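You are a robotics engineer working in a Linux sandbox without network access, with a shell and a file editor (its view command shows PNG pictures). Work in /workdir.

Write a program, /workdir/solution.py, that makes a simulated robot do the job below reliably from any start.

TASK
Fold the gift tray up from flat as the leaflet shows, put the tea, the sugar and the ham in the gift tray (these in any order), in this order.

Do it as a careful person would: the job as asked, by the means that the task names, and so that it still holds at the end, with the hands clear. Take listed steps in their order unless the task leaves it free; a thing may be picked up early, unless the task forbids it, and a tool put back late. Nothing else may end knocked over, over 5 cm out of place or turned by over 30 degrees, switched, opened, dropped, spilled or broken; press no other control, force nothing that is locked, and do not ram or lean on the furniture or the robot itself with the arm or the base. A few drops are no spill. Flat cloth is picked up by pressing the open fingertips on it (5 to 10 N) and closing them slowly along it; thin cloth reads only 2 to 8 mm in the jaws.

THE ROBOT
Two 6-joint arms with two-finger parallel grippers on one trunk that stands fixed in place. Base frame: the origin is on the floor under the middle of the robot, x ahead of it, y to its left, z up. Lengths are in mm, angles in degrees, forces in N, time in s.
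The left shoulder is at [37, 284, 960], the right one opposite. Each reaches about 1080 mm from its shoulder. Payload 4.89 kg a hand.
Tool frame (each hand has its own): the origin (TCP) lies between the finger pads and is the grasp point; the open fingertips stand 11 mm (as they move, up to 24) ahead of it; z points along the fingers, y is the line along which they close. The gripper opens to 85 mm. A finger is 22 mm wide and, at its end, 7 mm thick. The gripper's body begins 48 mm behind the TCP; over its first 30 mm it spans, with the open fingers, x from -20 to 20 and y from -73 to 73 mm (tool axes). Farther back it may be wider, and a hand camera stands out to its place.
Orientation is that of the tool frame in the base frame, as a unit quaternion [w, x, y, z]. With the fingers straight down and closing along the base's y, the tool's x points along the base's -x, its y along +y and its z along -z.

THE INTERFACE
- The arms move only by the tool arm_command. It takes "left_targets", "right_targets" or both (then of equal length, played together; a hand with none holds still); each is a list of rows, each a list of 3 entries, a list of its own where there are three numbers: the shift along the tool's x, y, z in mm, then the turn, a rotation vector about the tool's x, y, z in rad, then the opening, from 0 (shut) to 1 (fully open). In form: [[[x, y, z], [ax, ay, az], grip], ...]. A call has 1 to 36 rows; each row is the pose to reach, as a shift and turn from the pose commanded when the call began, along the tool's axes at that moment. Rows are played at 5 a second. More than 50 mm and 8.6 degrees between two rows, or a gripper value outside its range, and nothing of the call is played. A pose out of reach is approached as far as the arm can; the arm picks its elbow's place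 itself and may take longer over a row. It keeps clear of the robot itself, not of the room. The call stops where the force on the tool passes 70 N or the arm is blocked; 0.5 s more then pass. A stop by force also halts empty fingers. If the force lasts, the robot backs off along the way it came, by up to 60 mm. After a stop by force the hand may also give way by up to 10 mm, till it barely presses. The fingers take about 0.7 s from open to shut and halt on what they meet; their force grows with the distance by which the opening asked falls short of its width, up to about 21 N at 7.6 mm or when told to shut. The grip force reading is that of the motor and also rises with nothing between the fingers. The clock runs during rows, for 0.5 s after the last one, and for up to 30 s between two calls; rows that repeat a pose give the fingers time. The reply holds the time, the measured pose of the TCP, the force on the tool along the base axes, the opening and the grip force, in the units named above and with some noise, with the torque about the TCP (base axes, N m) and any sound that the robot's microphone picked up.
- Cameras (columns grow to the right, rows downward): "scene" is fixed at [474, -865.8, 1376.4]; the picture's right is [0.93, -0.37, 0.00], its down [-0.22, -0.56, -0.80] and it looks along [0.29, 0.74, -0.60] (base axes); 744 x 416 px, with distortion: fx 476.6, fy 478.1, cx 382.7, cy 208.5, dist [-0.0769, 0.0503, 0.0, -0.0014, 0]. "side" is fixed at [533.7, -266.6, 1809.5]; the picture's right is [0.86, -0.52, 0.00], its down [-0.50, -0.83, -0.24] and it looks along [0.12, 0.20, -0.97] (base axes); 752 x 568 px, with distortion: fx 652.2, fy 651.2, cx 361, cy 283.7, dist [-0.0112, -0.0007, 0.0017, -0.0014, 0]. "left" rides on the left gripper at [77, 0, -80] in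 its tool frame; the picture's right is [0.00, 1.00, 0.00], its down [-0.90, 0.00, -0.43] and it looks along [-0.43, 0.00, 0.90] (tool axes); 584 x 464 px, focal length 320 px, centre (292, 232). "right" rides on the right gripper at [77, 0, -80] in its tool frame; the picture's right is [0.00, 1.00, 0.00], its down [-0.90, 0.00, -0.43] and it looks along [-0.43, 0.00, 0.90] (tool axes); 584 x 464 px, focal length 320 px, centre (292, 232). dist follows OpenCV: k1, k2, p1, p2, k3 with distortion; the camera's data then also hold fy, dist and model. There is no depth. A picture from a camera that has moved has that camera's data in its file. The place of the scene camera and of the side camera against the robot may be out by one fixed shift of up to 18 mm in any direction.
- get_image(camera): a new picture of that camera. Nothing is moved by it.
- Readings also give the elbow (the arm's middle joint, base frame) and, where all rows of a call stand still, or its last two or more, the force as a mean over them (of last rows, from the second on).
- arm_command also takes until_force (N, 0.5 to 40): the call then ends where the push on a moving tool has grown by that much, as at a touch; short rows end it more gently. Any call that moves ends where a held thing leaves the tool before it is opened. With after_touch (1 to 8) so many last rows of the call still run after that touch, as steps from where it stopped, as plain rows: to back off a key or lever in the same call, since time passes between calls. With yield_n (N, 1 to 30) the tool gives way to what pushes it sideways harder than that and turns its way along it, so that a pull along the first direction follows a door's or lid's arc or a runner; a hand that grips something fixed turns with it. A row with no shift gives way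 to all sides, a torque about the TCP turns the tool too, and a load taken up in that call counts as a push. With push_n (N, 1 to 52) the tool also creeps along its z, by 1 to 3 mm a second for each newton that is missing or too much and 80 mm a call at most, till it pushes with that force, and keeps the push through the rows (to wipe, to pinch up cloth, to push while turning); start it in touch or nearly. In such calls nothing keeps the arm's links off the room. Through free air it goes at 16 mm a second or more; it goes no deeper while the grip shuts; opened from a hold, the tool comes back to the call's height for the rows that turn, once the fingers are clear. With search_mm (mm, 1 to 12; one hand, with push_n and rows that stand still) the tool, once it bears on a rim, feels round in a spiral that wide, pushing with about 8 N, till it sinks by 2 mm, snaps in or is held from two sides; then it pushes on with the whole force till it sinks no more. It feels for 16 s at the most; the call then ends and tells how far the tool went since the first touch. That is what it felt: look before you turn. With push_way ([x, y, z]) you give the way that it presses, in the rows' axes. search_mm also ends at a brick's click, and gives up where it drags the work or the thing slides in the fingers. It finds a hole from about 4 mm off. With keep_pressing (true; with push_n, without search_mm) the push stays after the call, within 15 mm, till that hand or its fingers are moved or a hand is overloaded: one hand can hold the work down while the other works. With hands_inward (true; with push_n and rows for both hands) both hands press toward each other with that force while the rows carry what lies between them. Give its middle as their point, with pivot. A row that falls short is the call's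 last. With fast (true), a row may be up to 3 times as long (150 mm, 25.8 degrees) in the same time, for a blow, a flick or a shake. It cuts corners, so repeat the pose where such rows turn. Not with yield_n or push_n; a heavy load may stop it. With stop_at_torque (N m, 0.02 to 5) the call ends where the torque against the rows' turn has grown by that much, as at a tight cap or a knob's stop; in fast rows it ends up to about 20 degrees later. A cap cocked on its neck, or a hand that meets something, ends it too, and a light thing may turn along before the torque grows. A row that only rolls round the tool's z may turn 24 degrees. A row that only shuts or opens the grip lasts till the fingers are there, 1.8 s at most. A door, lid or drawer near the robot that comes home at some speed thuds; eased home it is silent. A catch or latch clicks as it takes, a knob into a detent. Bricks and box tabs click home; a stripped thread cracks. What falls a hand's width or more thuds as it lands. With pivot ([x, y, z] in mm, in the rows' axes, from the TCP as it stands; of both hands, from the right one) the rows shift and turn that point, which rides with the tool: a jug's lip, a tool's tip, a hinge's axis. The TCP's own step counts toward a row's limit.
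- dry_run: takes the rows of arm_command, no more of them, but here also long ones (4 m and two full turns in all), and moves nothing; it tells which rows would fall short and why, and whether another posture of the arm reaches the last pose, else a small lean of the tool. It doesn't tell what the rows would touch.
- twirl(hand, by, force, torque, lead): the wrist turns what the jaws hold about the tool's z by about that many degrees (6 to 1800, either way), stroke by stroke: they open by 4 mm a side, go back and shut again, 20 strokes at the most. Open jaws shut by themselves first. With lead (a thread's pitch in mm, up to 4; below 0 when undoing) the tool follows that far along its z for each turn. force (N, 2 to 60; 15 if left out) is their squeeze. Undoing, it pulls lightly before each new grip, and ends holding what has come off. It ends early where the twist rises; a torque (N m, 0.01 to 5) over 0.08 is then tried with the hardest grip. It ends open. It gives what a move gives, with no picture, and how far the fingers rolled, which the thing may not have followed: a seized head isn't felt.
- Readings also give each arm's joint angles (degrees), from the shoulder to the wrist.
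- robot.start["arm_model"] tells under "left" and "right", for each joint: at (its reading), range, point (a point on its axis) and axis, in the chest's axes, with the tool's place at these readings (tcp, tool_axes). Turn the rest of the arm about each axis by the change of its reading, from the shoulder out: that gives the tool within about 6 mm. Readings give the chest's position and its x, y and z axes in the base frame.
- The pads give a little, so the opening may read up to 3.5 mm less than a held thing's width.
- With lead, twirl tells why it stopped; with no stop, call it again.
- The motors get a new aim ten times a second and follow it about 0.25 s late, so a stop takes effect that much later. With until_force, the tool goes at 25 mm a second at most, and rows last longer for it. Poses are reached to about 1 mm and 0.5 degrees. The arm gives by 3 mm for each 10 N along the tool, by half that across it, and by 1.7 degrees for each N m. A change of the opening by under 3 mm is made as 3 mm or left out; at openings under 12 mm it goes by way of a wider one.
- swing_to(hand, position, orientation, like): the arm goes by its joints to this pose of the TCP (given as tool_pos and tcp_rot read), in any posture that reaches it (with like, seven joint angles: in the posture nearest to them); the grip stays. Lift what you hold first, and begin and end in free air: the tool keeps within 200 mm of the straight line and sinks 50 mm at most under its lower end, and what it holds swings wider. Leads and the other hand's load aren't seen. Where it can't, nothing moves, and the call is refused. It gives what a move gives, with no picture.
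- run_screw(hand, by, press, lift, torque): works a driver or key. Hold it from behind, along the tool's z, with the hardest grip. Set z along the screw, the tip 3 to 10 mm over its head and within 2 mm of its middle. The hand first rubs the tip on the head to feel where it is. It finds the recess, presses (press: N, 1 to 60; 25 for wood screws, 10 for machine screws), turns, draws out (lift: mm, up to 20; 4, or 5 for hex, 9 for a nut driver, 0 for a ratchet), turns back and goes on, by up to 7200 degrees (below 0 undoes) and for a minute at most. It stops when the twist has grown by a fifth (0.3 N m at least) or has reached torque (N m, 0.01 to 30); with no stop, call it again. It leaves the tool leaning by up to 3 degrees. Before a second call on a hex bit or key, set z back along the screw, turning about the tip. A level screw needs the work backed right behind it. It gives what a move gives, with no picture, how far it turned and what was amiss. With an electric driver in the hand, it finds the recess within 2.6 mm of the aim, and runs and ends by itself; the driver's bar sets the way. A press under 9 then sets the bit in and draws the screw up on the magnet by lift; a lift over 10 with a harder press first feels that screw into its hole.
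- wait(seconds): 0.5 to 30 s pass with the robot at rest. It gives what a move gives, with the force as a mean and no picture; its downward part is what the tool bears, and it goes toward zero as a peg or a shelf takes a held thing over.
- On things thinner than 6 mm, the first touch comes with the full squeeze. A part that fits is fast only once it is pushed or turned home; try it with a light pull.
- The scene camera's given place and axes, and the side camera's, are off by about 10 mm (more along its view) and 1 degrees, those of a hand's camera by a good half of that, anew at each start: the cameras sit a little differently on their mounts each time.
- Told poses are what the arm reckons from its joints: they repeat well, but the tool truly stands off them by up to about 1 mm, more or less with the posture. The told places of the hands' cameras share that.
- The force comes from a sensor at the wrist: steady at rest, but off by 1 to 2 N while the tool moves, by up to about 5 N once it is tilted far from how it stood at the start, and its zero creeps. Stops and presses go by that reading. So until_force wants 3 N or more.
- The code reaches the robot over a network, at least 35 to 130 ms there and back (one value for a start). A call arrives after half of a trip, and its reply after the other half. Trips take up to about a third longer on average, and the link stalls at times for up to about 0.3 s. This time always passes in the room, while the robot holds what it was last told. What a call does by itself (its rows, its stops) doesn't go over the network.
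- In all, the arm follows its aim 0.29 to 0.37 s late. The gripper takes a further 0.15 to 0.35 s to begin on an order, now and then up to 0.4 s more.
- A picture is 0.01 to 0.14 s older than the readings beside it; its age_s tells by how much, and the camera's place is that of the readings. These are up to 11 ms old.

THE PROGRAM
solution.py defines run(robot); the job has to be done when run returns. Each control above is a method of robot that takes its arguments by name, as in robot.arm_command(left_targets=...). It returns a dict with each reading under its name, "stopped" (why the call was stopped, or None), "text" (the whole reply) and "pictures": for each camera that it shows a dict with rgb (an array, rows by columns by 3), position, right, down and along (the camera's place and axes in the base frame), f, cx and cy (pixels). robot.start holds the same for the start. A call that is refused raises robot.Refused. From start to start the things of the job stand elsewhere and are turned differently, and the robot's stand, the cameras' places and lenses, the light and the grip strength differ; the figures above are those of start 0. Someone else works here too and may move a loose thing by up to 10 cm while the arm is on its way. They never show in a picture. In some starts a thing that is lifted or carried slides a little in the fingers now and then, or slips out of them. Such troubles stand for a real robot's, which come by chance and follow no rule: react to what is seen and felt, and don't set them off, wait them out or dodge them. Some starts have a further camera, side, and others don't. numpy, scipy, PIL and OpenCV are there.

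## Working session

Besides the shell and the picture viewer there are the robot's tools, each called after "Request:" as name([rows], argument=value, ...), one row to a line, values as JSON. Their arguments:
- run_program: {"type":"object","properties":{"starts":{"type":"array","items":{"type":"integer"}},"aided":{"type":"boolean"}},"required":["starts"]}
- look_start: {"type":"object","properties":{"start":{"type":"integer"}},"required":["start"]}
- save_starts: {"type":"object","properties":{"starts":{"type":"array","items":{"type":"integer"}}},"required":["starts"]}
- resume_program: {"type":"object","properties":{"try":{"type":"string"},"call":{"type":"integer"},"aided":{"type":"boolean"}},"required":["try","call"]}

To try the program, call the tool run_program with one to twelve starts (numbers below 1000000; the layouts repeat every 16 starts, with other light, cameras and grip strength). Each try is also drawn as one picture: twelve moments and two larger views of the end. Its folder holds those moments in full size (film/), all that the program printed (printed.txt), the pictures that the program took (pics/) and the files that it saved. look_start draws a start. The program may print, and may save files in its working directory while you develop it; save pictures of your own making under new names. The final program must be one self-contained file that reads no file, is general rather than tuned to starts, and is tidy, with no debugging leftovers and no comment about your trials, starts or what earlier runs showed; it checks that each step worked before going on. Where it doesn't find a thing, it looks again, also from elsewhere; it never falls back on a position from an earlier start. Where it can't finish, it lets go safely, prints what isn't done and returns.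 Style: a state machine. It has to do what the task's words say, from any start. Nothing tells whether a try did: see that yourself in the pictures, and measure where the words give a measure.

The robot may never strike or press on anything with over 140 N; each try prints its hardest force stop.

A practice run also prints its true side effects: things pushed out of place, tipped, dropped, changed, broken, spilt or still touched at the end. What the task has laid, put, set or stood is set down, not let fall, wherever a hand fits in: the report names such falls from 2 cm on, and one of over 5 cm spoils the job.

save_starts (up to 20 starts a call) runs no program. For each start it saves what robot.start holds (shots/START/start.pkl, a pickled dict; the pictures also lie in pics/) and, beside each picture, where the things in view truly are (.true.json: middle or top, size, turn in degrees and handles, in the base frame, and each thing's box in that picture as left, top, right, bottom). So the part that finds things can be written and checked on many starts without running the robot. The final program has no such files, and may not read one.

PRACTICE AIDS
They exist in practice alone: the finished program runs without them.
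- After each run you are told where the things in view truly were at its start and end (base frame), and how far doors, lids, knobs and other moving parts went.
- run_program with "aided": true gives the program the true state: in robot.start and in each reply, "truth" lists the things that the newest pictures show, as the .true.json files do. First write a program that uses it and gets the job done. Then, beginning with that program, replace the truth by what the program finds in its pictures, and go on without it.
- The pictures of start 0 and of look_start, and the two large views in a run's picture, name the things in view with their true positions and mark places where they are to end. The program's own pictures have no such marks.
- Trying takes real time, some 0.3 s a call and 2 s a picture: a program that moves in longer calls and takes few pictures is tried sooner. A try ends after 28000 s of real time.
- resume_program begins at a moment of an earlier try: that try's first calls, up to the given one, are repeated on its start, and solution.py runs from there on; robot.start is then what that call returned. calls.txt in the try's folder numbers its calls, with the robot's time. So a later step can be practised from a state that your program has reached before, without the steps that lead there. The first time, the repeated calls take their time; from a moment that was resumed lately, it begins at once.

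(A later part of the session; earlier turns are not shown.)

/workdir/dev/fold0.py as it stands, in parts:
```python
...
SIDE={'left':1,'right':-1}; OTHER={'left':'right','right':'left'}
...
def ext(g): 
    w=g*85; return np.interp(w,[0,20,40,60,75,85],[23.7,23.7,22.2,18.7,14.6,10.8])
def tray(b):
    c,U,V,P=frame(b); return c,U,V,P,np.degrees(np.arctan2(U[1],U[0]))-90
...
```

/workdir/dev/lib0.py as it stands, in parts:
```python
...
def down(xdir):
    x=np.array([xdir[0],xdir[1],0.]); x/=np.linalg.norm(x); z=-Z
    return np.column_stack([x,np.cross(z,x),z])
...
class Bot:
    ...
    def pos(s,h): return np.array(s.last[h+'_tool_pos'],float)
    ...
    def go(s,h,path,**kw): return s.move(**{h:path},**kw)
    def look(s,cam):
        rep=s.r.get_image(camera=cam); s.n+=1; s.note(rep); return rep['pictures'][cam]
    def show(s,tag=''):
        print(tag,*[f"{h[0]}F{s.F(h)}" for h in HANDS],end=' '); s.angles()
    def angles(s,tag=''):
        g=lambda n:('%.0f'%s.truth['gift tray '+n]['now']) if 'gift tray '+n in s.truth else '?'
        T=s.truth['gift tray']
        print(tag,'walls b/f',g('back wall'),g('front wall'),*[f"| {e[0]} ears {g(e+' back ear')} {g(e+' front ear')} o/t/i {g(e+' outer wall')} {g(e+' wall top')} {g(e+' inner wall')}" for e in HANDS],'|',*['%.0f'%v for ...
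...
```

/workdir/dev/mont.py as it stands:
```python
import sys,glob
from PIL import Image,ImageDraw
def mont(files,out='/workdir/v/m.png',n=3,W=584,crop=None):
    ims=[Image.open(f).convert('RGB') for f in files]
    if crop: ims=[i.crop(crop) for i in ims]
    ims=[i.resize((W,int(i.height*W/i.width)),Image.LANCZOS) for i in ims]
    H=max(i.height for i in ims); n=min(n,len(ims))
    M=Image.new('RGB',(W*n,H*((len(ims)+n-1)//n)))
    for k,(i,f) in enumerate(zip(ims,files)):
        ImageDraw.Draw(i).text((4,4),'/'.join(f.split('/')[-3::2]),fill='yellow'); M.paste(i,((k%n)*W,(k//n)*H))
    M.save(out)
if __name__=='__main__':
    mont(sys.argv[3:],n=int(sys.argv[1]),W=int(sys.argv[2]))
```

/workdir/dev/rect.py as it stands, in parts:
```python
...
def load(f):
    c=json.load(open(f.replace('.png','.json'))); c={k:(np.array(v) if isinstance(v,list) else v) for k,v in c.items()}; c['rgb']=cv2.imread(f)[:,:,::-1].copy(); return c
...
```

Request:
resume_program(try="019_start7", call=134, aided=true)

```text
start 7: the program ran to its end; ended at 339 s after 14 calls; force stops 0; side effects: gift is still touched; picture: runs/020_start7/film.png
truly, at the start (base frame, mm): gift tray middle [773.0, 26.0, 741.0], turned -101.0 degrees; tea middle [889.0, 367.0, 750.0], turned 179.0 degrees; gift tray inside top [777.0, 25.0, 743.0], turned -101.0 degrees; sugar middle [723.0, -334.0, 750.0], turned 2.0 degrees; ham middle [810.0, -284.0, 751.0], turned -43.0 degrees; gift tray left front ear middle [707.0, 175.0, 741.0], turned to 0.0 degrees (shut 90.0, open 0.0); gift tray right front ear middle [656.0, -89.0, 741.0], turned to 0.0 degrees (shut 90.0, open 0.0); gift tray front wall middle [680.0, 44.0, 741.0], turned to 0.0 degrees (shut 90.0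, open 0.0); gift tray left inner wall middle [810.0, 220.0, 741.0], turned to 0.0 degrees (shut 90.0, open 0.0); gift tray left wall top middle [804.0, 190.0, 741.0], turned to 0.0 degrees (shut 90.0, open 0.0); gift tray left outer wall middle [798.0, 159.0, 741.0], turned to 0.0 degrees (shut 90.0, open 0.0); gift tray right inner wall middle [736.0, -168.0, 741.0], turned to 0.0 degrees (shut 90.0, open 0.0); gift tray right wall top middle [741.0, -138.0, 741.0], turned to 0.0 degrees (shut 90.0, open 0.0); gift tray right outer wall middle [747.0, -108.0, 741.0], turned to 0.0 degrees (shut 90.0, open 0.0); gift tray left back ear middle [889.0, 141.0, 741.0], turned to 0.0 degrees (shut 90.0, open 0.0); gift tray right back ear middle [839.0, -124.0, 741.0], turned to 0.0 degrees (shut 90.0, open 0.0)
truly, at the end (base frame, mm): gift tray middle [743.0, 1.0, 741.0], turned 90.0 degrees; tea middle [889.0, 367.0, 750.0], turned 179.0 degrees; gift tray inside top [739.0, 1.0, 743.0], turned 90.0 degrees; sugar middle [723.0, -334.0, 750.0], turned 2.0 degrees; ham middle [810.0, -284.0, 751.0], turned -43.0 degrees; gift tray left front ear middle [780.0, -106.0, 768.0], turned to 85.5 degrees (shut 90.0, open 0.0); gift tray left back ear middle [704.0, -108.0, 770.0], turned to 82.3 degrees (shut 90.0, open 0.0); gift tray left outer wall middle [743.0, -128.0, 760.0], turned to 41.9 degrees (shut 90.0, open 0.0); gift tray front wall middle [810.0, 1.0, 769.0], turned to 89.1 degrees (shut 90.0, open 0.0); gift tray back wall middle [674.0, 1.0, 769.0], turned to 86.2 degrees (shut 90.0, open 0.0); gift tray right wall top middle [743.0, 106.0, 797.0], turned to 78.1 degrees (shut 90.0, open 0.0); gift tray left wall top middle [743.0, -151.0, 781.0], turned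 to 1.3 degrees (shut 90.0, open 0.0); gift tray right inner wall middle [743.0, 102.0, 771.0], turned to 101.0 degrees (shut 90.0, open 0.0); gift tray right outer wall middle [743.0, 109.0, 769.0], turned to 89.6 degrees (shut 90.0, open 0.0); gift tray left inner wall middle [743.0, -173.0, 802.0], turned to 1.3 degrees (shut 90.0, open 0.0); gift tray right back ear middle [704.0, 106.0, 770.0], turned to 89.6 degrees (shut 90.0, open 0.0)
truly, parts that move: gift tray left front ear turns from 90 (shut) to 0 (open) degrees: 0 at the start, -56.2 to 157 on the way, 85.5 at the end; gift tray right front ear turns from 90 (shut) to 0 (open) degrees: 0 at the start, -56.2 to 150.3 on the way, 89.6 at the end; gift tray front wall turns from 90 (shut) to 0 (open) degrees: 0 at the start, 0 to 154 on the way, 89.1 at the end; gift tray left inner wall turns from 90 (shut) to 0 (open) degrees: 0 at the start, 0 to 10.6 on the way, 1.3 at the end; gift tray left wall top turns from 90 (shut) to 0 (open) degrees: 0 at the start, 0 to 12.9 on the way, 1.3 at the end; gift tray left outer wall turns from 90 (shut) to 0 (open) degrees: 0 at the start, 0 to 90.5 on the way, 41.9 at the end; gift tray right inner wall turns from 90 (shut) to 0 (open) degrees: 0 at the start, 0 to 109.1 on the way, 101 at the end; gift tray right wall top turns from 90 (shut) to 0 (open) degrees: 0 at the start, 0 to 98.9 on the way, 78.1 at the end
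begin lF[-0.3 -1.3  3.5] rF[-6.5 -1.6 25.8]  walls b/f 86 89 | l ears 82 86 o/t/i 42 1 ? | r ears 90 90 o/t/i 89 99 45 | 742 0 741 90.0  
down 84 20 w27.2 [ 97.9 782.6] lF[ 1.  -1.9  2.4] rF[-6.5 -1.5 25.8]  walls b/f 86 89 | l ears 82 86 o/t/i 42 1 ? | r ears 90 90 o/t/i 89 99 57 | 742 0 741 90.0  
down 88 16 w24.8 [ 99.  780.4] lF[-0.1 -4.4  3.8] rF[-6.2 -1.3 25.6]  walls b/f 86 89 | l ears 82 86 o/t/i 42 1 ? | r ears 90 90 o/t/i 89 98 61 | 743 0 741 90.0  
down 91 17 w22.8 [ 99.3 780.5] lF[ 1.8 -8.7  0.6] rF[-5.9 -0.4 25.5]  walls b/f 86 89 | l ears 82 86 o/t/i 42 1 ? | r ears 90 90 o/t/i 89 96 64 | 743 0 741 90.0  
down 95 19 w19.6 [101.3 781.1] lF[ 2.2 -7.4 -0.8] rF[-6.   0.9 23.7]  walls b/f 86 89 | l ears 82 86 o/t/i 42 1 ? | r ears 90 90 o/t/i 89 85 80 | 743 1 741 90.0  
down 98 21 w14.8 [103.8 782.2] lF[ 2.2 -3.6 -3.4] rF[-5.9  1.1 23.6]  walls b/f 86 89 | l ears 82 86 o/t/i 42 1 ? | r ears 90 90 o/t/i 89 73 99 | 743 1 741 90.0  
down 98 19 w14.8 [103.8 782.2] lF[ 0.9 -3.9  0.7] rF[-5.8  1.1 23.4]  walls b/f 86 89 | l ears 82 86 o/t/i 42 1 ? | r ears 90 90 o/t/i 89 73 99 | 743 1 741 90.0  
down 98 17 w14.4 [103.9 782.2] lF[ 0.  -3.3  4.6] rF[-6.3  0.6 25.1]  walls b/f 86 89 | l ears 82 86 o/t/i 42 1 ? | r ears 90 90 o/t/i 89 73 100 | 743 1 741 90.0  
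down 98 15 w14.4 [103.9 782.2] lF[-1.4 -3.   8.6] rF[-5.9  0.6 25.1]  walls b/f 86 89 | l ears 82 86 o/t/i 42 1 ? | r ears 90 90 o/t/i 89 73 100 | 743 1 741 90.0  
down 98 13 w14.4 [103.9 781.8] lF[-2.5 -2.4 11.8] rF[-5.5  0.9 24.9]  walls b/f 86 89 | l ears 82 86 o/t/i 42 1 ? | r ears 90 90 o/t/i 89 73 100 | 743 1 741 90.0  
down 104.5 13 w9.2 [106.  781.6] lF[-2.4  0.7 13.1] rF[-5.6  0.8 24.8]  walls b/f 86 89 | l ears 82 86 o/t/i 42 1 ? | r ears 90 90 o/t/i 90 71 109 | 743 1 741 90.0  
opened lF[ 0.2 -0.1 -0.2] rF[-6.2  0.5 25.3]  walls b/f 86 89 | l ears 82 86 o/t/i 42 1 ? | r ears 90 90 o/t/i 90 77 102 | 743 1 741 90.0  
up lF[-0.1 -0.4 -0.6] rF[-6.   0.6 25.4]  walls b/f 86 89 | l ears 82 86 o/t/i 42 1 1 | r ears 90 90 o/t/i 90 78 101 | 743 1 741 90.0
```

```bash
cd /workdir/dev; tail -4 ../runs/020_start7/calls.txt | cut -c1-150; cat > e19.py <<'EOF'
def run(robot):
    b=Bot(robot); b.look('side'); h='left'
    s=SIDE[h]; c,U,V,P,a=tray(b); R=down(U)
    R=down(V)
    b.go(h,[(P(101,0,70+23.7),R,0)]); b.show('above')
    b.go(h,[(P(101,0,50+23.7),R,0)],step=2,until_force=4); b.show('touch'); print(b.pos(h))
    for n in (6,10,15,20,30):
        b.go(h,[(None,None)]*4,push_n=n,keep_pressing=True); b.show(f'push {n}'); print(b.pos(h),[k for k in b.last if 'left' not in k and 'right' not in k])
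    b.go(h,[(P(101,0,130),R,0)],free=True); b.show('up'); b.look('left')
EOF
cat lib0.py fold0.py fold1.py e19.py > ../solution.py
```

```text
145 335.7 s arm_command
146 337.0 s arm_command
147 338.9 s arm_command
148 339.1 s get_image
```

Request:
resume_program(try="020_start7", call=148, aided=true)

```text
start 7: the program ran to its end; ended at 352 s after 10 calls; force stops 0; side effects: gift is still touched; picture: runs/021_start7/film.png
truly, at the start (base frame, mm): gift tray middle [773.0, 26.0, 741.0], turned -101.0 degrees; tea middle [889.0, 367.0, 750.0], turned 179.0 degrees; gift tray inside top [777.0, 25.0, 743.0], turned -101.0 degrees; sugar middle [723.0, -334.0, 750.0], turned 2.0 degrees; ham middle [810.0, -284.0, 751.0], turned -43.0 degrees; gift tray left front ear middle [707.0, 175.0, 741.0], turned to 0.0 degrees (shut 90.0, open 0.0); gift tray right front ear middle [656.0, -89.0, 741.0], turned to 0.0 degrees (shut 90.0, open 0.0); gift tray front wall middle [680.0, 44.0, 741.0], turned to 0.0 degrees (shut 90.0, open 0.0); gift tray left inner wall middle [810.0, 220.0, 741.0], turned to 0.0 degrees (shut 90.0, open 0.0); gift tray left wall top middle [804.0, 190.0, 741.0], turned to 0.0 degrees (shut 90.0, open 0.0); gift tray left outer wall middle [798.0, 159.0, 741.0], turned to 0.0 degrees (shut 90.0, open 0.0); gift tray right inner wall middle [736.0, -168.0, 741.0], turned to 0.0 degrees (shut 90.0, open 0.0); gift tray right wall top middle [741.0, -138.0, 741.0], turned to 0.0 degrees (shut 90.0, open 0.0); gift tray right outer wall middle [747.0, -108.0, 741.0], turned to 0.0 degrees (shut 90.0, open 0.0); gift tray left back ear middle [889.0, 141.0, 741.0], turned to 0.0 degrees (shut 90.0, open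 0.0); gift tray right back ear middle [839.0, -124.0, 741.0], turned to 0.0 degrees (shut 90.0, open 0.0)
truly, at the end (base frame, mm): gift tray middle [743.0, 1.0, 741.0], turned 90.0 degrees; tea middle [889.0, 367.0, 750.0], turned 179.0 degrees; gift tray inside top [739.0, 1.0, 743.0], turned 90.0 degrees; sugar middle [723.0, -334.0, 750.0], turned 2.0 degrees; ham middle [810.0, -284.0, 751.0], turned -43.0 degrees; gift tray right wall top middle [743.0, 106.0, 796.0], turned to 93.3 degrees (shut 90.0, open 0.0); gift tray left front ear middle [781.0, -106.0, 768.0], turned to 85.5 degrees (shut 90.0, open 0.0); gift tray left back ear middle [705.0, -107.0, 769.0], turned to 83.7 degrees (shut 90.0, open 0.0); gift tray left outer wall middle [743.0, -128.0, 760.0], turned to 41.9 degrees (shut 90.0, open 0.0); gift tray front wall middle [810.0, 1.0, 769.0], turned to 89.1 degrees (shut 90.0, open 0.0); gift tray back wall middle [675.0, 1.0, 769.0], turned to 87.5 degrees (shut 90.0, open 0.0); gift tray right inner wall middle [743.0, 102.0, 769.0], turned to 85.9 degrees (shut 90.0, open 0.0); gift tray right outer wall middle [743.0, 109.0, 769.0], turned to 89.5 degrees (shut 90.0, open 0.0); gift tray right back ear middle [705.0, 106.0, 769.0], turned to 89.6 degrees (shut 90.0, open 0.0); gift tray right front ear middle [780.0, 106.0, 768.0], turned to 89.6 degrees (shut 90.0, open 0.0); gift tray left wall top middle [743.0, -151.0, 781.0], turned to 1.3 degrees (shut 90.0, open 0.0)
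truly, parts that move: gift tray left front ear turns from 90 (shut) to 0 (open) degrees: 0 at the start, 0 to 85.5 on the way, 85.5 at the end; gift tray right front ear turns from 90 (shut) to 0 (open) degrees: 0 at the start, 0 to 89.6 on the way, 89.6 at the end; gift tray front wall turns from 90 (shut) to 0 (open) degrees: 0 at the start, 0 to 89.1 on the way, 89.1 at the end; gift tray left inner wall turns from 90 (shut) to 0 (open) degrees: 0 at the start, 0 to 1.3 on the way, 1.3 at the end; gift tray left wall top turns from 90 (shut) to 0 (open) degrees: 0 at the start, 0 to 1.3 on the way, 1.3 at the end; gift tray left outer wall turns from 90 (shut) to 0 (open) degrees: 0 at the start, 0 to 42 on the way, 41.9 at the end; gift tray right inner wall turns from 90 (shut) to 0 (open) degrees: 0 at the start, 0 to 109.1 on the way, 85.9 at the end; gift tray right wall top turns from 90 (shut) to 0 (open) degrees: 0 at the start, 0 to 98.9 on the way, 93.3 at the end
above lF[ 0.  -0.1 -0.2] rF[-6.2  0.7 25.4]  walls b/f 86 89 | l ears 82 86 o/t/i 42 1 1 | r ears 90 ? o/t/i 90 78 101 | 743 1 741 90.0  
touch lF[ 1.  -0.3  1.8] rF[-6.1  0.5 25.5]  walls b/f 87 89 | l ears 83 86 o/t/i 42 1 1 | r ears 90 ? o/t/i 90 80 99 | 743 1 741 90.0  ['heard: click, click']
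[742.9 101.9 822.2]
push 6 lF[-1.8  0.5  5.4] rF[-5.7  0.8 25.1]  walls b/f 87 89 | l ears 83 86 o/t/i 42 1 1 | r ears 90 ? o/t/i 90 80 99 | 743 1 741 90.0  
[742.8 101.6 822. ] ['stopped', 'text', 't', 'chest position', 'chest axes', 'truth', 'pictures']
push 10 lF[-1.6 -0.3 11.7] rF[-5.1  0.9 24.8]  walls b/f 87 89 | l ears 84 86 o/t/i 42 1 1 | r ears 90 ? o/t/i 90 81 98 | 743 1 741 90.0  
[742.8 102.  821.8] ['stopped', 'text', 't', 'chest position', 'chest axes', 'truth', 'pictures']
push 15 lF[-3.7  0.  14.1] rF[-4.8  0.8 24.7]  walls b/f 87 89 | l ears 84 86 o/t/i 42 1 1 | r ears 90 ? o/t/i 90 86 93 | 743 1 741 90.0  
[742.7 101.3 821.1] ['stopped', 'text', 't', 'chest position', 'chest axes', 'truth', 'pictures']
push 20 lF[-3.7 -0.5 20.6] rF[-4.3  0.8 24.2]  walls b/f 87 89 | l ears 84 86 o/t/i 42 1 1 | r ears 90 ? o/t/i 90 94 86 | 743 1 741 90.0  
[742.6 101.2 820.3] ['stopped', 'text', 't', 'chest position', 'chest axes', 'truth', 'pictures']
push 30 lF[-6.1  0.5 28.9] rF[-3.8  1.  23.9]  walls b/f 87 89 | l ears 84 86 o/t/i 42 1 1 | r ears 90 ? o/t/i 90 94 86 | 743 1 741 90.0  
[742.7 101.1 820.2] ['stopped', 'text', 't', 'chest position', 'chest axes', 'truth', 'pictures']
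up lF[ 0.  -0.1 -0.4] rF[-5.7  0.4 25.6]  walls b/f 88 89 | l ears 84 86 o/t/i 42 1 1 | r ears 90 ? o/t/i 90 93 86 | 743 1 741 90.0
```

```bash
cd /workdir/dev; cat > fold2.py <<'EOF'
def roll(b,h,du=0,dz=0):
    s=SIDE[h]; c,U,V,P,a=tray(b); R=down(V); o=OTHER[h]
    def Q(u,z,w):   # inner finger's pad plane at u, tip height z, opening w
        return (P(s*(u+du+w/2),0,z+dz+ext(w/85)),R,w/85)
    w=70
    b.go(h,[Q(235,150,w),Q(235,55,w)])
    b.go(h,[Q(108+117*np.cos(t)+12,117*np.sin(t)-15,w) for t in np.radians([40,50,60,70,80,90])],step=10); b.show('up')
    for u,z in ((100,98),(88,90),(84,78),(88,68),(90,62),(90,57),(90,53),(90,50)):
        b.go(h,[Q(u,z,w)]*2,step=6); b.show(f'over {u} {z}')
    for u,z,w in ((80,50,65),(72,44,55),(75,33,40),(84,21,28),(88,16,24),(92,17,19),(96,19,15),(104.5,21,0)):
        b.go(h,[Q(u,z,w)]*3,step=4); b.show(f'down {u} {z} w{b.last[h+"_width"]}')
    for n in (20,30,40):
        b.go(h,[(None,None)]*4,push_n=n,keep_pressing=True); b.show(f'push {n} {b.pos(h)[2]}')
    b.go(h,[(None,None,.3)]*3); b.show('opened')
    b.go(h,[Q(92,130,25)],step=20,free=True); b.show('up'); b.look(h)
EOF
cat > e20.py <<'EOF'
def run(robot):
    b=Bot(robot); b.look('side')
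    roll(b,'left'); b.angles()
EOF
cat lib0.py fold0.py fold1.py fold2.py e20.py > ../solution.py
```

```text
(no output)
```

Request:
resume_program(try="016_start7", call=127, aided=true)

```text
start 7: the program ran to its end; ended at 340 s after 26 calls; force stops 0; side effects: gift is still touched; picture: runs/022_start7/film.png
truly, at the start (base frame, mm): gift tray middle [773.0, 26.0, 741.0], turned -101.0 degrees; tea middle [889.0, 367.0, 750.0], turned 179.0 degrees; gift tray inside top [777.0, 25.0, 743.0], turned -101.0 degrees; sugar middle [723.0, -334.0, 750.0], turned 2.0 degrees; ham middle [810.0, -284.0, 751.0], turned -43.0 degrees; gift tray left front ear middle [707.0, 175.0, 741.0], turned to 0.0 degrees (shut 90.0, open 0.0); gift tray right front ear middle [656.0, -89.0, 741.0], turned to 0.0 degrees (shut 90.0, open 0.0); gift tray front wall middle [680.0, 44.0, 741.0], turned to 0.0 degrees (shut 90.0, open 0.0); gift tray left inner wall middle [810.0, 220.0, 741.0], turned to 0.0 degrees (shut 90.0, open 0.0); gift tray left wall top middle [804.0, 190.0, 741.0], turned to 0.0 degrees (shut 90.0, open 0.0); gift tray left outer wall middle [798.0, 159.0, 741.0], turned to 0.0 degrees (shut 90.0, open 0.0); gift tray right inner wall middle [736.0, -168.0, 741.0], turned to 0.0 degrees (shut 90.0, open 0.0); gift tray right wall top middle [741.0, -138.0, 741.0], turned to 0.0 degrees (shut 90.0, open 0.0); gift tray right outer wall middle [747.0, -108.0, 741.0], turned to 0.0 degrees (shut 90.0, open 0.0); gift tray left back ear middle [889.0, 141.0, 741.0], turned to 0.0 degrees (shut 90.0, open 0.0); gift tray right back ear middle [839.0, -124.0, 741.0], turned to 0.0 degrees (shut 90.0, open 0.0)
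truly, at the end (base frame, mm): gift tray middle [743.0, 0.0, 741.0], turned 90.0 degrees; tea middle [889.0, 367.0, 750.0], turned 179.0 degrees; gift tray inside top [739.0, 0.0, 743.0], turned 90.0 degrees; sugar middle [723.0, -334.0, 750.0], turned 2.0 degrees; ham middle [810.0, -284.0, 751.0], turned -43.0 degrees; gift tray left front ear middle [784.0, -110.0, 771.0], turned to 81.2 degrees (shut 90.0, open 0.0); gift tray left back ear middle [703.0, -111.0, 771.0], turned to 79.8 degrees (shut 90.0, open 0.0); gift tray right wall top middle [743.0, 105.0, 798.0], turned to 70.3 degrees (shut 90.0, open 0.0); gift tray left outer wall middle [744.0, -129.0, 760.0], turned to 42.4 degrees (shut 90.0, open 0.0); gift tray front wall middle [813.0, 0.0, 769.0], turned to 83.8 degrees (shut 90.0, open 0.0); gift tray back wall middle [674.0, -1.0, 769.0], turned to 83.8 degrees (shut 90.0, open 0.0); gift tray right inner wall middle [743.0, 101.0, 772.0], turned to 108.6 degrees (shut 90.0, open 0.0); gift tray left wall top middle [744.0, -152.0, 781.0], turned to 1.3 degrees (shut 90.0, open 0.0); gift tray right outer wall middle [743.0, 108.0, 769.0], turned to 89.8 degrees (shut 90.0, open 0.0); gift tray right back ear middle [703.0, 105.0, 771.0], turned to 89.6 degrees (shut 90.0, open 0.0); gift tray right front ear middle [783.0, 105.0, 771.0], turned to 89.6 degrees (shut 90.0, open 0.0)
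truly, parts that move: gift tray left front ear turns from 90 (shut) to 0 (open) degrees: 0 at the start, 0 to 81.2 on the way, 81.2 at the end; gift tray right front ear turns from 90 (shut) to 0 (open) degrees: 0 at the start, 0 to 94.9 on the way, 89.6 at the end; gift tray front wall turns from 90 (shut) to 0 (open) degrees: 0 at the start, 0 to 84.7 on the way, 83.8 at the end; gift tray left inner wall turns from 90 (shut) to 0 (open) degrees: 0 at the start, 0 to 1.3 on the way, 1.3 at the end; gift tray left wall top turns from 90 (shut) to 0 (open) degrees: 0 at the start, 0 to 1.3 on the way, 1.3 at the end; gift tray left outer wall turns from 90 (shut) to 0 (open) degrees: 0 at the start, 0 to 43.2 on the way, 42.4 at the end; gift tray right inner wall turns from 90 (shut) to 0 (open) degrees: 0 at the start, 0 to 110.5 on the way, 108.6 at the end; gift tray right wall top turns from 90 (shut) to 0 (open) degrees: 0 at the start, 0 to 75.4 on the way, 70.3 at the end
/t/i 43 1 1 | r ears 92 89 o/t/i 86 71 12 | 743 0 741 90.0  
over 90 57 lF[-2.5 -1.2  7. ] rF[-6.4 -1.7 25.3]  walls b/f 80 82 | l ears 79 81 o/t/i 43 1 1 | r ears 92 89 o/t/i 86 73 19 | 743 0 741 90.0  
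over 90 53 lF[-1.  -1.6  8.3] rF[-6.3 -1.7 25.2]  walls b/f 81 82 | l ears 79 81 o/t/i 43 1 1 | r ears 89 88 o/t/i 85 71 32 | 743 0 741 90.0  
over 90 50 lF[ 0.4 -2.   8. ] rF[-6.4 -1.8 25.5]  walls b/f 81 82 | l ears 79 81 o/t/i 43 1 1 | r ears 88 89 o/t/i 85 69 43 | 743 0 741 90.0  
down 80 50 w66.0 lF[-0.9  0.6  2.6] rF[-6.5 -1.8 25.4]  walls b/f 82 82 | l ears 79 81 o/t/i 43 1 1 | r ears 90 90 o/t/i 87 72 38 | 743 0 741 90.0  
down 72 44 w56.8 lF[0.3 0.5 2.8] rF[-6.4 -1.6 25.6]  walls b/f 82 82 | l ears 79 81 o/t/i 43 1 1 | r ears 91 91 o/t/i 88 74 41 | 743 0 741 90.0  
down 75 33 w42.4 lF[-0.7 -2.1  4.9] rF[-6.3 -1.7 25.3]  walls b/f 83 83 | l ears 79 81 o/t/i 43 1 1 | r ears 89 89 o/t/i 88 74 65 | 743 0 741 90.0  
down 84 21 w28.8 lF[-0.7 -1.5  0.9] rF[-6.2 -1.5 25.6]  walls b/f 84 84 | l ears 80 81 o/t/i 43 1 1 | r ears 89 89 o/t/i 88 73 81 | 743 0 741 90.0  
down 88 16 w24.0 lF[ 0.4 -1.5  1.6] rF[-6.3 -1.5 25.4]  walls b/f 84 84 | l ears 80 81 o/t/i 43 1 1 | r ears 89 89 o/t/i 89 75 87 | 743 0 741 90.0  
down 92 17 w19.2 lF[ 0.  -2.9 -0.9] rF[-6.2 -1.5 25.5]  walls b/f 84 84 | l ears 80 81 o/t/i 43 1 1 | r ears 89 89 o/t/i 89 75 92 | 743 0 741 90.0  
down 96 19 w15.6 lF[ 0.1 -4.3 -2.4] rF[-6.3 -1.3 25.6]  walls b/f 84 84 | l ears 80 81 o/t/i 42 1 1 | r ears 90 90 o/t/i 89 75 96 | 743 0 741 90.0  
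down 104.5 21 w9.2 lF[ 1.1  2.  -0.2] rF[-6.4 -1.7 25.8]  walls b/f 84 84 | l ears 80 81 o/t/i 42 1 1 | r ears 90 90 o/t/i 90 70 110 | 743 0 741 90.0  
push 20 782.6 lF[-8.5  4.5 19.5] rF[-3.9 -1.1 24. ]  walls b/f 84 84 | l ears 80 81 o/t/i 42 1 1 | r ears 90 90 o/t/i 90 70 110 | 743 0 741 90.0  
push 30 782.6 lF[-11.9   5.2  29.5] rF[-3.1 -1.  23.3]  walls b/f 84 84 | l ears 80 81 o/t/i 42 1 1 | r ears 90 90 o/t/i 90 70 110 | 743 0 741 90.0  
push 40 782.4 lF[-10.8   4.9  39.2] rF[-2.8 -2.2 25. ]  walls b/f 84 84 | l ears 80 81 o/t/i 42 1 1 | r ears 90 90 o/t/i 90 71 109 | 743 0 741 90.0  
opened lF[-1.4 -0.8  7. ] rF[-4.4 -2.6 25.1]  walls b/f 84 84 | l ears 80 81 o/t/i 42 1 1 | r ears 90 90 o/t/i 90 70 109 | 743 0 741 90.0  
up lF[-0.1 -0.1 -0.5] rF[-5.  -2.4 25.6]  walls b/f 84 84 | l ears 80 81 o/t/i 42 1 1 | r ears 90 90 o/t/i 90 70 109 | 743 0 741 90.0  
 walls b/f 84 84 | l ears 80 81 o/t/i 42 1 1 | r ears 90 90 o/t/i 90 70 109 | 743 0 741 90.0
```

```bash
cd /workdir/dev; tail -1 ../runs/022_start7/calls.txt | cut -c1-150; sed -i 's/P(101,0/P(102,0/g; s/(6,10,15,20,30)/(10,15,20,25,30,40)/; s/,\[k for k in b.last.*\])/)/' e19.py; cat lib0.py fold0.py fold1.py e19.py > ../solution.py
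```

```text
153 339.7 s get_image
```

Request:
resume_program(try="022_start7", call=153, aided=true)

```text
start 7: the program ran to its end; ended at 354 s after 11 calls; force stops 0; side effects: gift is still touched; picture: runs/023_start7/film.png
truly, at the start (base frame, mm): gift tray middle [773.0, 26.0, 741.0], turned -101.0 degrees; tea middle [889.0, 367.0, 750.0], turned 179.0 degrees; gift tray inside top [777.0, 25.0, 743.0], turned -101.0 degrees; sugar middle [723.0, -334.0, 750.0], turned 2.0 degrees; ham middle [810.0, -284.0, 751.0], turned -43.0 degrees; gift tray left front ear middle [707.0, 175.0, 741.0], turned to 0.0 degrees (shut 90.0, open 0.0); gift tray right front ear middle [656.0, -89.0, 741.0], turned to 0.0 degrees (shut 90.0, open 0.0); gift tray front wall middle [680.0, 44.0, 741.0], turned to 0.0 degrees (shut 90.0, open 0.0); gift tray left inner wall middle [810.0, 220.0, 741.0], turned to 0.0 degrees (shut 90.0, open 0.0); gift tray left wall top middle [804.0, 190.0, 741.0], turned to 0.0 degrees (shut 90.0, open 0.0); gift tray left outer wall middle [798.0, 159.0, 741.0], turned to 0.0 degrees (shut 90.0, open 0.0); gift tray right inner wall middle [736.0, -168.0, 741.0], turned to 0.0 degrees (shut 90.0, open 0.0); gift tray right wall top middle [741.0, -138.0, 741.0], turned to 0.0 degrees (shut 90.0, open 0.0); gift tray right outer wall middle [747.0, -108.0, 741.0], turned to 0.0 degrees (shut 90.0, open 0.0); gift tray left back ear middle [889.0, 141.0, 741.0], turned to 0.0 degrees (shut 90.0, open 0.0); gift tray right back ear middle [839.0, -124.0, 741.0], turned to 0.0 degrees (shut 90.0, open 0.0)
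truly, at the end (base frame, mm): gift tray middle [743.0, 0.0, 741.0], turned 90.0 degrees; tea middle [889.0, 367.0, 750.0], turned 179.0 degrees; gift tray inside top [739.0, 0.0, 743.0], turned 90.0 degrees; sugar middle [723.0, -334.0, 750.0], turned 2.0 degrees; ham middle [810.0, -284.0, 751.0], turned -43.0 degrees; gift tray right wall top middle [743.0, 105.0, 796.0], turned to 93.7 degrees (shut 90.0, open 0.0); gift tray left front ear middle [782.0, -109.0, 769.0], turned to 83.1 degrees (shut 90.0, open 0.0); gift tray left back ear middle [705.0, -109.0, 769.0], turned to 83.2 degrees (shut 90.0, open 0.0); gift tray left outer wall middle [744.0, -130.0, 760.0], turned to 40.7 degrees (shut 90.0, open 0.0); gift tray right outer wall middle [743.0, 108.0, 769.0], turned to 89.5 degrees (shut 90.0, open 0.0); gift tray right inner wall middle [743.0, 101.0, 769.0], turned to 85.6 degrees (shut 90.0, open 0.0); gift tray front wall middle [811.0, 0.0, 769.0], turned to 87.2 degrees (shut 90.0, open 0.0); gift tray back wall middle [676.0, 0.0, 769.0], turned to 87.2 degrees (shut 90.0, open 0.0); gift tray right front ear middle [781.0, 105.0, 769.0], turned to 89.5 degrees (shut 90.0, open 0.0); gift tray right back ear middle [705.0, 105.0, 769.0], turned to 89.5 degrees (shut 90.0, open 0.0); gift tray left wall top middle [744.0, -153.0, 780.0], turned to 1.3 degrees (shut 90.0, open 0.0)
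truly, parts that move: gift tray left front ear turns from 90 (shut) to 0 (open) degrees: 0 at the start, 0 to 83.1 on the way, 83.1 at the end; gift tray right front ear turns from 90 (shut) to 0 (open) degrees: 0 at the start, 0 to 94.9 on the way, 89.5 at the end; gift tray front wall turns from 90 (shut) to 0 (open) degrees: 0 at the start, 0 to 87.2 on the way, 87.2 at the end; gift tray left inner wall turns from 90 (shut) to 0 (open) degrees: 0 at the start, 0 to 1.3 on the way, 1.3 at the end; gift tray left wall top turns from 90 (shut) to 0 (open) degrees: 0 at the start, 0 to 1.3 on the way, 1.3 at the end; gift tray left outer wall turns from 90 (shut) to 0 (open) degrees: 0 at the start, 0 to 43.2 on the way, 40.7 at the end; gift tray right inner wall turns from 90 (shut) to 0 (open) degrees: 0 at the start, 0 to 110.5 on the way, 85.6 at the end; gift tray right wall top turns from 90 (shut) to 0 (open) degrees: 0 at the start, 0 to 94.1 on the way, 93.7 at the end
above lF[ 0.  -0.1 -0.2] rF[-4.9 -2.6 25.5]  walls b/f 84 84 | l ears 80 81 o/t/i 42 1 ? | r ears 90 90 o/t/i 90 70 109 | 743 0 741 90.0  
touch lF[-0.8  1.1  1.5] rF[-4.7 -2.5 25.4]  walls b/f 84 84 | l ears 80 81 o/t/i 42 1 ? | r ears 90 90 o/t/i 90 71 108 | 743 0 741 90.0  
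[743.8 101.5 823.1]
push 10 lF[-1.  -1.   9.3] rF[-4.2 -2.  24.9]  walls b/f 84 84 | l ears 80 81 o/t/i 42 1 ? | r ears 90 90 o/t/i 90 74 105 | 743 0 741 90.0  
[743.4 101.6 822.5]
push 15 lF[-2.4 -0.7 14.5] rF[-3.7 -2.  24.6]  walls b/f 85 85 | l ears 81 81 o/t/i 42 1 ? | r ears 90 90 o/t/i 90 80 99 | 743 0 741 90.0  ['heard: click, click']
[743.3 101.  821.7]
push 20 lF[-3.7 -1.  18.7] rF[-3.4 -1.9 24.5]  walls b/f 87 87 | l ears 83 83 o/t/i 41 1 ? | r ears 90 90 o/t/i 90 84 95 | 743 0 741 90.0  
[743.3 100.8 821.2]
push 25 lF[-4.9 -0.1 23.7] rF[-2.9 -1.9 23.8]  walls b/f 87 87 | l ears 83 83 o/t/i 41 1 ? | r ears 90 90 o/t/i 90 94 86 | 743 0 741 90.0  
[743.5 100.4 820.1]
push 30 lF[-7.9 -1.1 30.5] rF[-2.3 -1.6 23.8]  walls b/f 87 87 | l ears 83 83 o/t/i 41 1 ? | r ears 90 90 o/t/i 90 94 86 | 743 0 741 90.0  
[743.5 100.5 820. ]
push 40 lF[-10.4  -0.6  40.2] rF[-2.6 -1.9 24.9]  walls b/f 87 87 | l ears 83 83 o/t/i 41 1 ? | r ears 90 90 o/t/i 90 94 86 | 743 0 741 90.0  
[743.5 100.4 819.9]
up lF[ 0.1 -0.3 -0.7] rF[-4.1 -0.4 25.6]  walls b/f 87 87 | l ears 83 83 o/t/i 41 1 ? | r ears 90 90 o/t/i 90 94 86 | 743 0 741 90.0
```

```bash
cd /workdir; python3 - <<'EOF'
import json,glob,pickle
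for s in range(16):
    T={}
    for f in glob.glob(f'shots/{s}/pics/*.true.json'):
        for t in json.load(open(f))['things']: T[t['name']]=t
    st=pickle.load(open(f'shots/{s}/start.pkl','rb'))
    print(s,*[f"{n[:5]} {T[n]['centre'][0]:.0f},{T[n]['centre'][1]:.0f},{T[n]['centre'][2]:.0f} {T[n]['yaw']:.0f} |" for n in ('gift tray','tea','sugar','ham') if n in T],[round(v) for v in st['left_tool_pos']],[round(v) for v in st['right_tool_pos']], [n for n in T if 'gift' not in n and n not in('tea','sugar','ham')])
EOF
python3 dev/mont.py 4 376 $(for s in 0 1 2 3 4 5 6 7 8 9 10 11 12 13 14 15; do echo shots/$s/pics/000_side.png; done)
```

```text
0 gift  741,-61,741 -134 | tea 703,298,750 -124 | sugar 787,-511,750 52 | ham 892,-293,751 -105 | [679, 178, 975] [526, -337, 979] []
1 gift  600,-141,741 174 | tea 597,267,750 23 | sugar 819,-352,750 125 | ham 733,-377,751 123 | [552, 91, 1057] [577, -461, 1060] []
2 gift  803,-60,741 113 | tea 761,326,750 170 | sugar 685,-358,750 -177 | ham 913,-384,751 45 | [595, 146, 1063] [561, -303, 1013] []
3 gift  566,41,741 59 | tea 522,345,750 43 | sugar 721,-347,750 -138 | ham 604,-303,751 -123 | [609, 187, 983] [507, -239, 1061] []
4 gift  665,-2,741 91 | tea 719,278,750 -90 | sugar 486,-193,750 22 | ham 564,-348,751 -120 | [522, 204, 1077] [595, -306, 974] []
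5 gift  719,100,741 -104 | tea 864,385,750 95 | sugar 573,-391,750 70 | ham 711,-272,751 90 | [539, 259, 1050] [564, -266, 1048] []
6 gift  827,-89,741 -108 | tea 711,207,750 -121 | sugar 819,-440,750 140 | ham 951,-383,751 -62 | [579, 194, 1067] [536, -360, 1069] []
7 gift  773,26,741 -101 | tea 889,367,750 179 | sugar 723,-334,750 2 | ham 810,-284,751 -43 | [559, 264, 982] [517, -216, 1027] []
8 gift  822,-199,741 -102 | tea 793,188,750 -97 | sugar 651,-233,750 -93 | ham 623,-343,751 31 | [556, 69, 1068] [515, -328, 1068] []
9 gift  739,50,741 -50 | tea 860,376,750 -16 | sugar 714,-182,750 -87 | ham 811,-196,751 -54 | [573, 272, 986] [523, -203, 1037] []
10 gift  795,-123,741 -138 | tea 931,170,750 67 | sugar 576,-439,750 -160 | ham 767,-393,751 -42 | [644, 59, 985] [618, -514, 979] []
11 gift  664,-70,741 -65 | tea 844,173,750 137 | sugar 712,-446,750 -30 | ham 795,-383,751 -87 | [551, 106, 1022] [518, -340, 1057] []
12 gift  563,30,741 131 | tea 655,265,750 -101 | sugar 641,-466,750 132 | ham 546,-450,751 121 | [602, 159, 1050] [512, -340, 997] []
13 gift  763,-107,741 -2 | tea 686,231,750 -102 | sugar 795,-382,750 -120 | ham 647,-437,751 20 | [642, 80, 1004] [516, -339, 1045] []
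14 gift  760,13,741 76 | tea 910,304,750 172 | sugar 772,-351,750 23 | ham 673,-245,751 40 | [551, 236, 987] [677, -404, 988] []
15 gift  560,-103,741 -137 | tea 766,209,750 -70 | sugar 613,-319,750 -26 | ham 639,-418,751 -82 | [551, 104, 996] [533, -318, 1023] []
```

View /workdir/v/m.png

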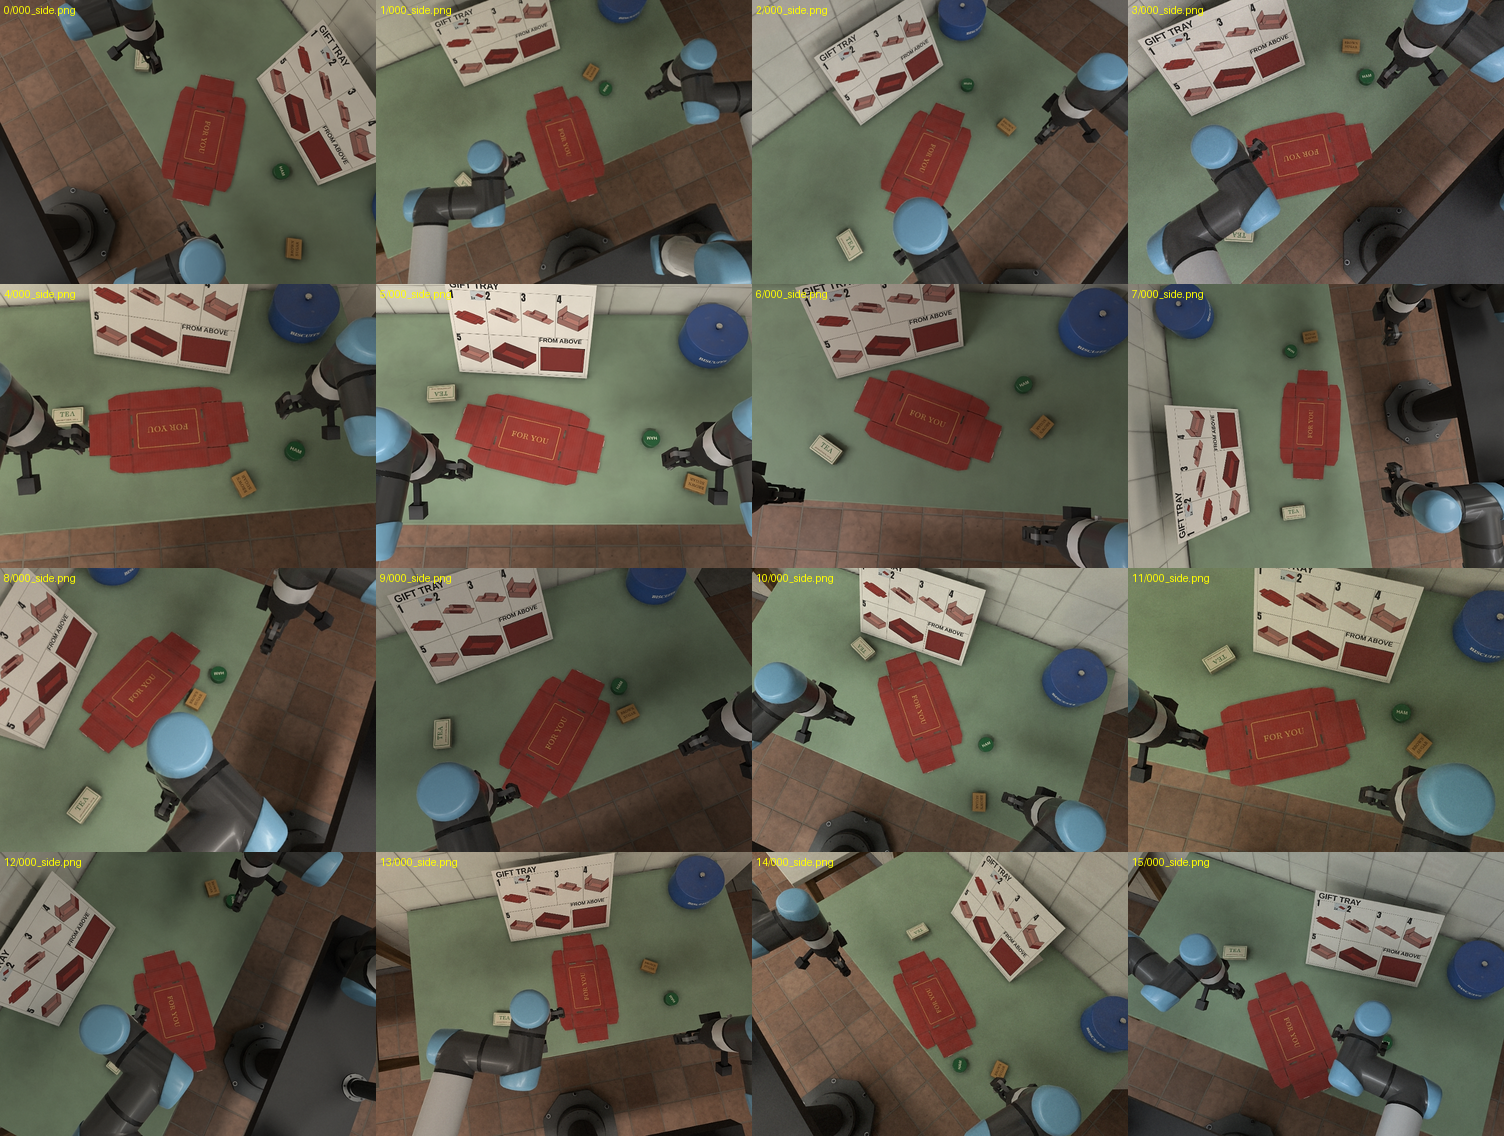

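```bash
cd /workdir; cat > /tmp/c.py <<'EOF'
import json,glob,pickle,sys,numpy as np,cv2
sys.path.insert(0,'dev'); from rect import project
np.set_printoptions(precision=2,suppress=True,linewidth=200)
def feats(rgb):
    L=np.log(cv2.GaussianBlur(rgb.astype(np.float32),(0,0),0.8)+4)
    return np.dstack([L[...,0]-L[...,1],L[...,2]-L[...,1],L[...,1]])
rows={}
for s in range(16):
    st=pickle.load(open(f'shots/{s}/start.pkl','rb'))
    if s==0: print(st['pictures']['scene'].keys(),st['pictures']['left'].keys())
    for cam,p in st['pictures'].items():
        p={k:(np.array(v) if isinstance(v,list) else v) for k,v in p.items()}
        F=feats(p['rgb']); g=(F[...,0]<-0.03)&(F[...,1]<-0.12)&(F[...,0]>-0.4)
        if g.mean()<0.01: print('no table',s,cam); continue
        t=np.median(F[g],0); rows.setdefault('table',[]).append(t); rows.setdefault('frac',[]).append([g.mean()]*3)
        for th in json.load(open(f'shots/{s}/pics/000_{cam}.true.json'))['things']:
            n=th['name']
            if n in('tea','sugar','ham','gift tray front wall'):
                x0,y0,x1,y1=th['box']; 
                if (x1-x0)<12 or y1-y0<12: continue
                cx,cy=(x0+x1)//2,(y0+y1)//2; r=max(2,min(x1-x0,y1-y0)//4)
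                rows.setdefault(n,[]).append(np.median(F[cy-r:cy+r,cx-r:cx+r].reshape(-1,3),0)-t)
for n,v in rows.items():
    v=np.array(v); print(n,len(v)); print(np.percentile(v,[0,10,50,90,100],axis=0).T)
EOF
python3 /tmp/c.py; python3 dev/mont.py 4 372 $(for s in 1 3 5 6 8 10 12 14; do echo shots/$s/pics/000_scene.png; done) $(for s in 1 8 10 14; do echo shots/$s/pics/000_left.png; done)
```

```text
dict_keys(['position', 'right', 'down', 'along', 'f', 'cx', 'cy', 'fy', 'dist', 'model', 'age_s', 'rgb']) dict_keys(['position', 'right', 'down', 'along', 'f', 'cx', 'cy', 'age_s', 'rgb'])Traceback (most recent call last):
  File "/tmp/c.py", line 19, in <module>
    x0,y0,x1,y1=th['box'];
                ~~^^^^^^^
KeyError: 'box'
```

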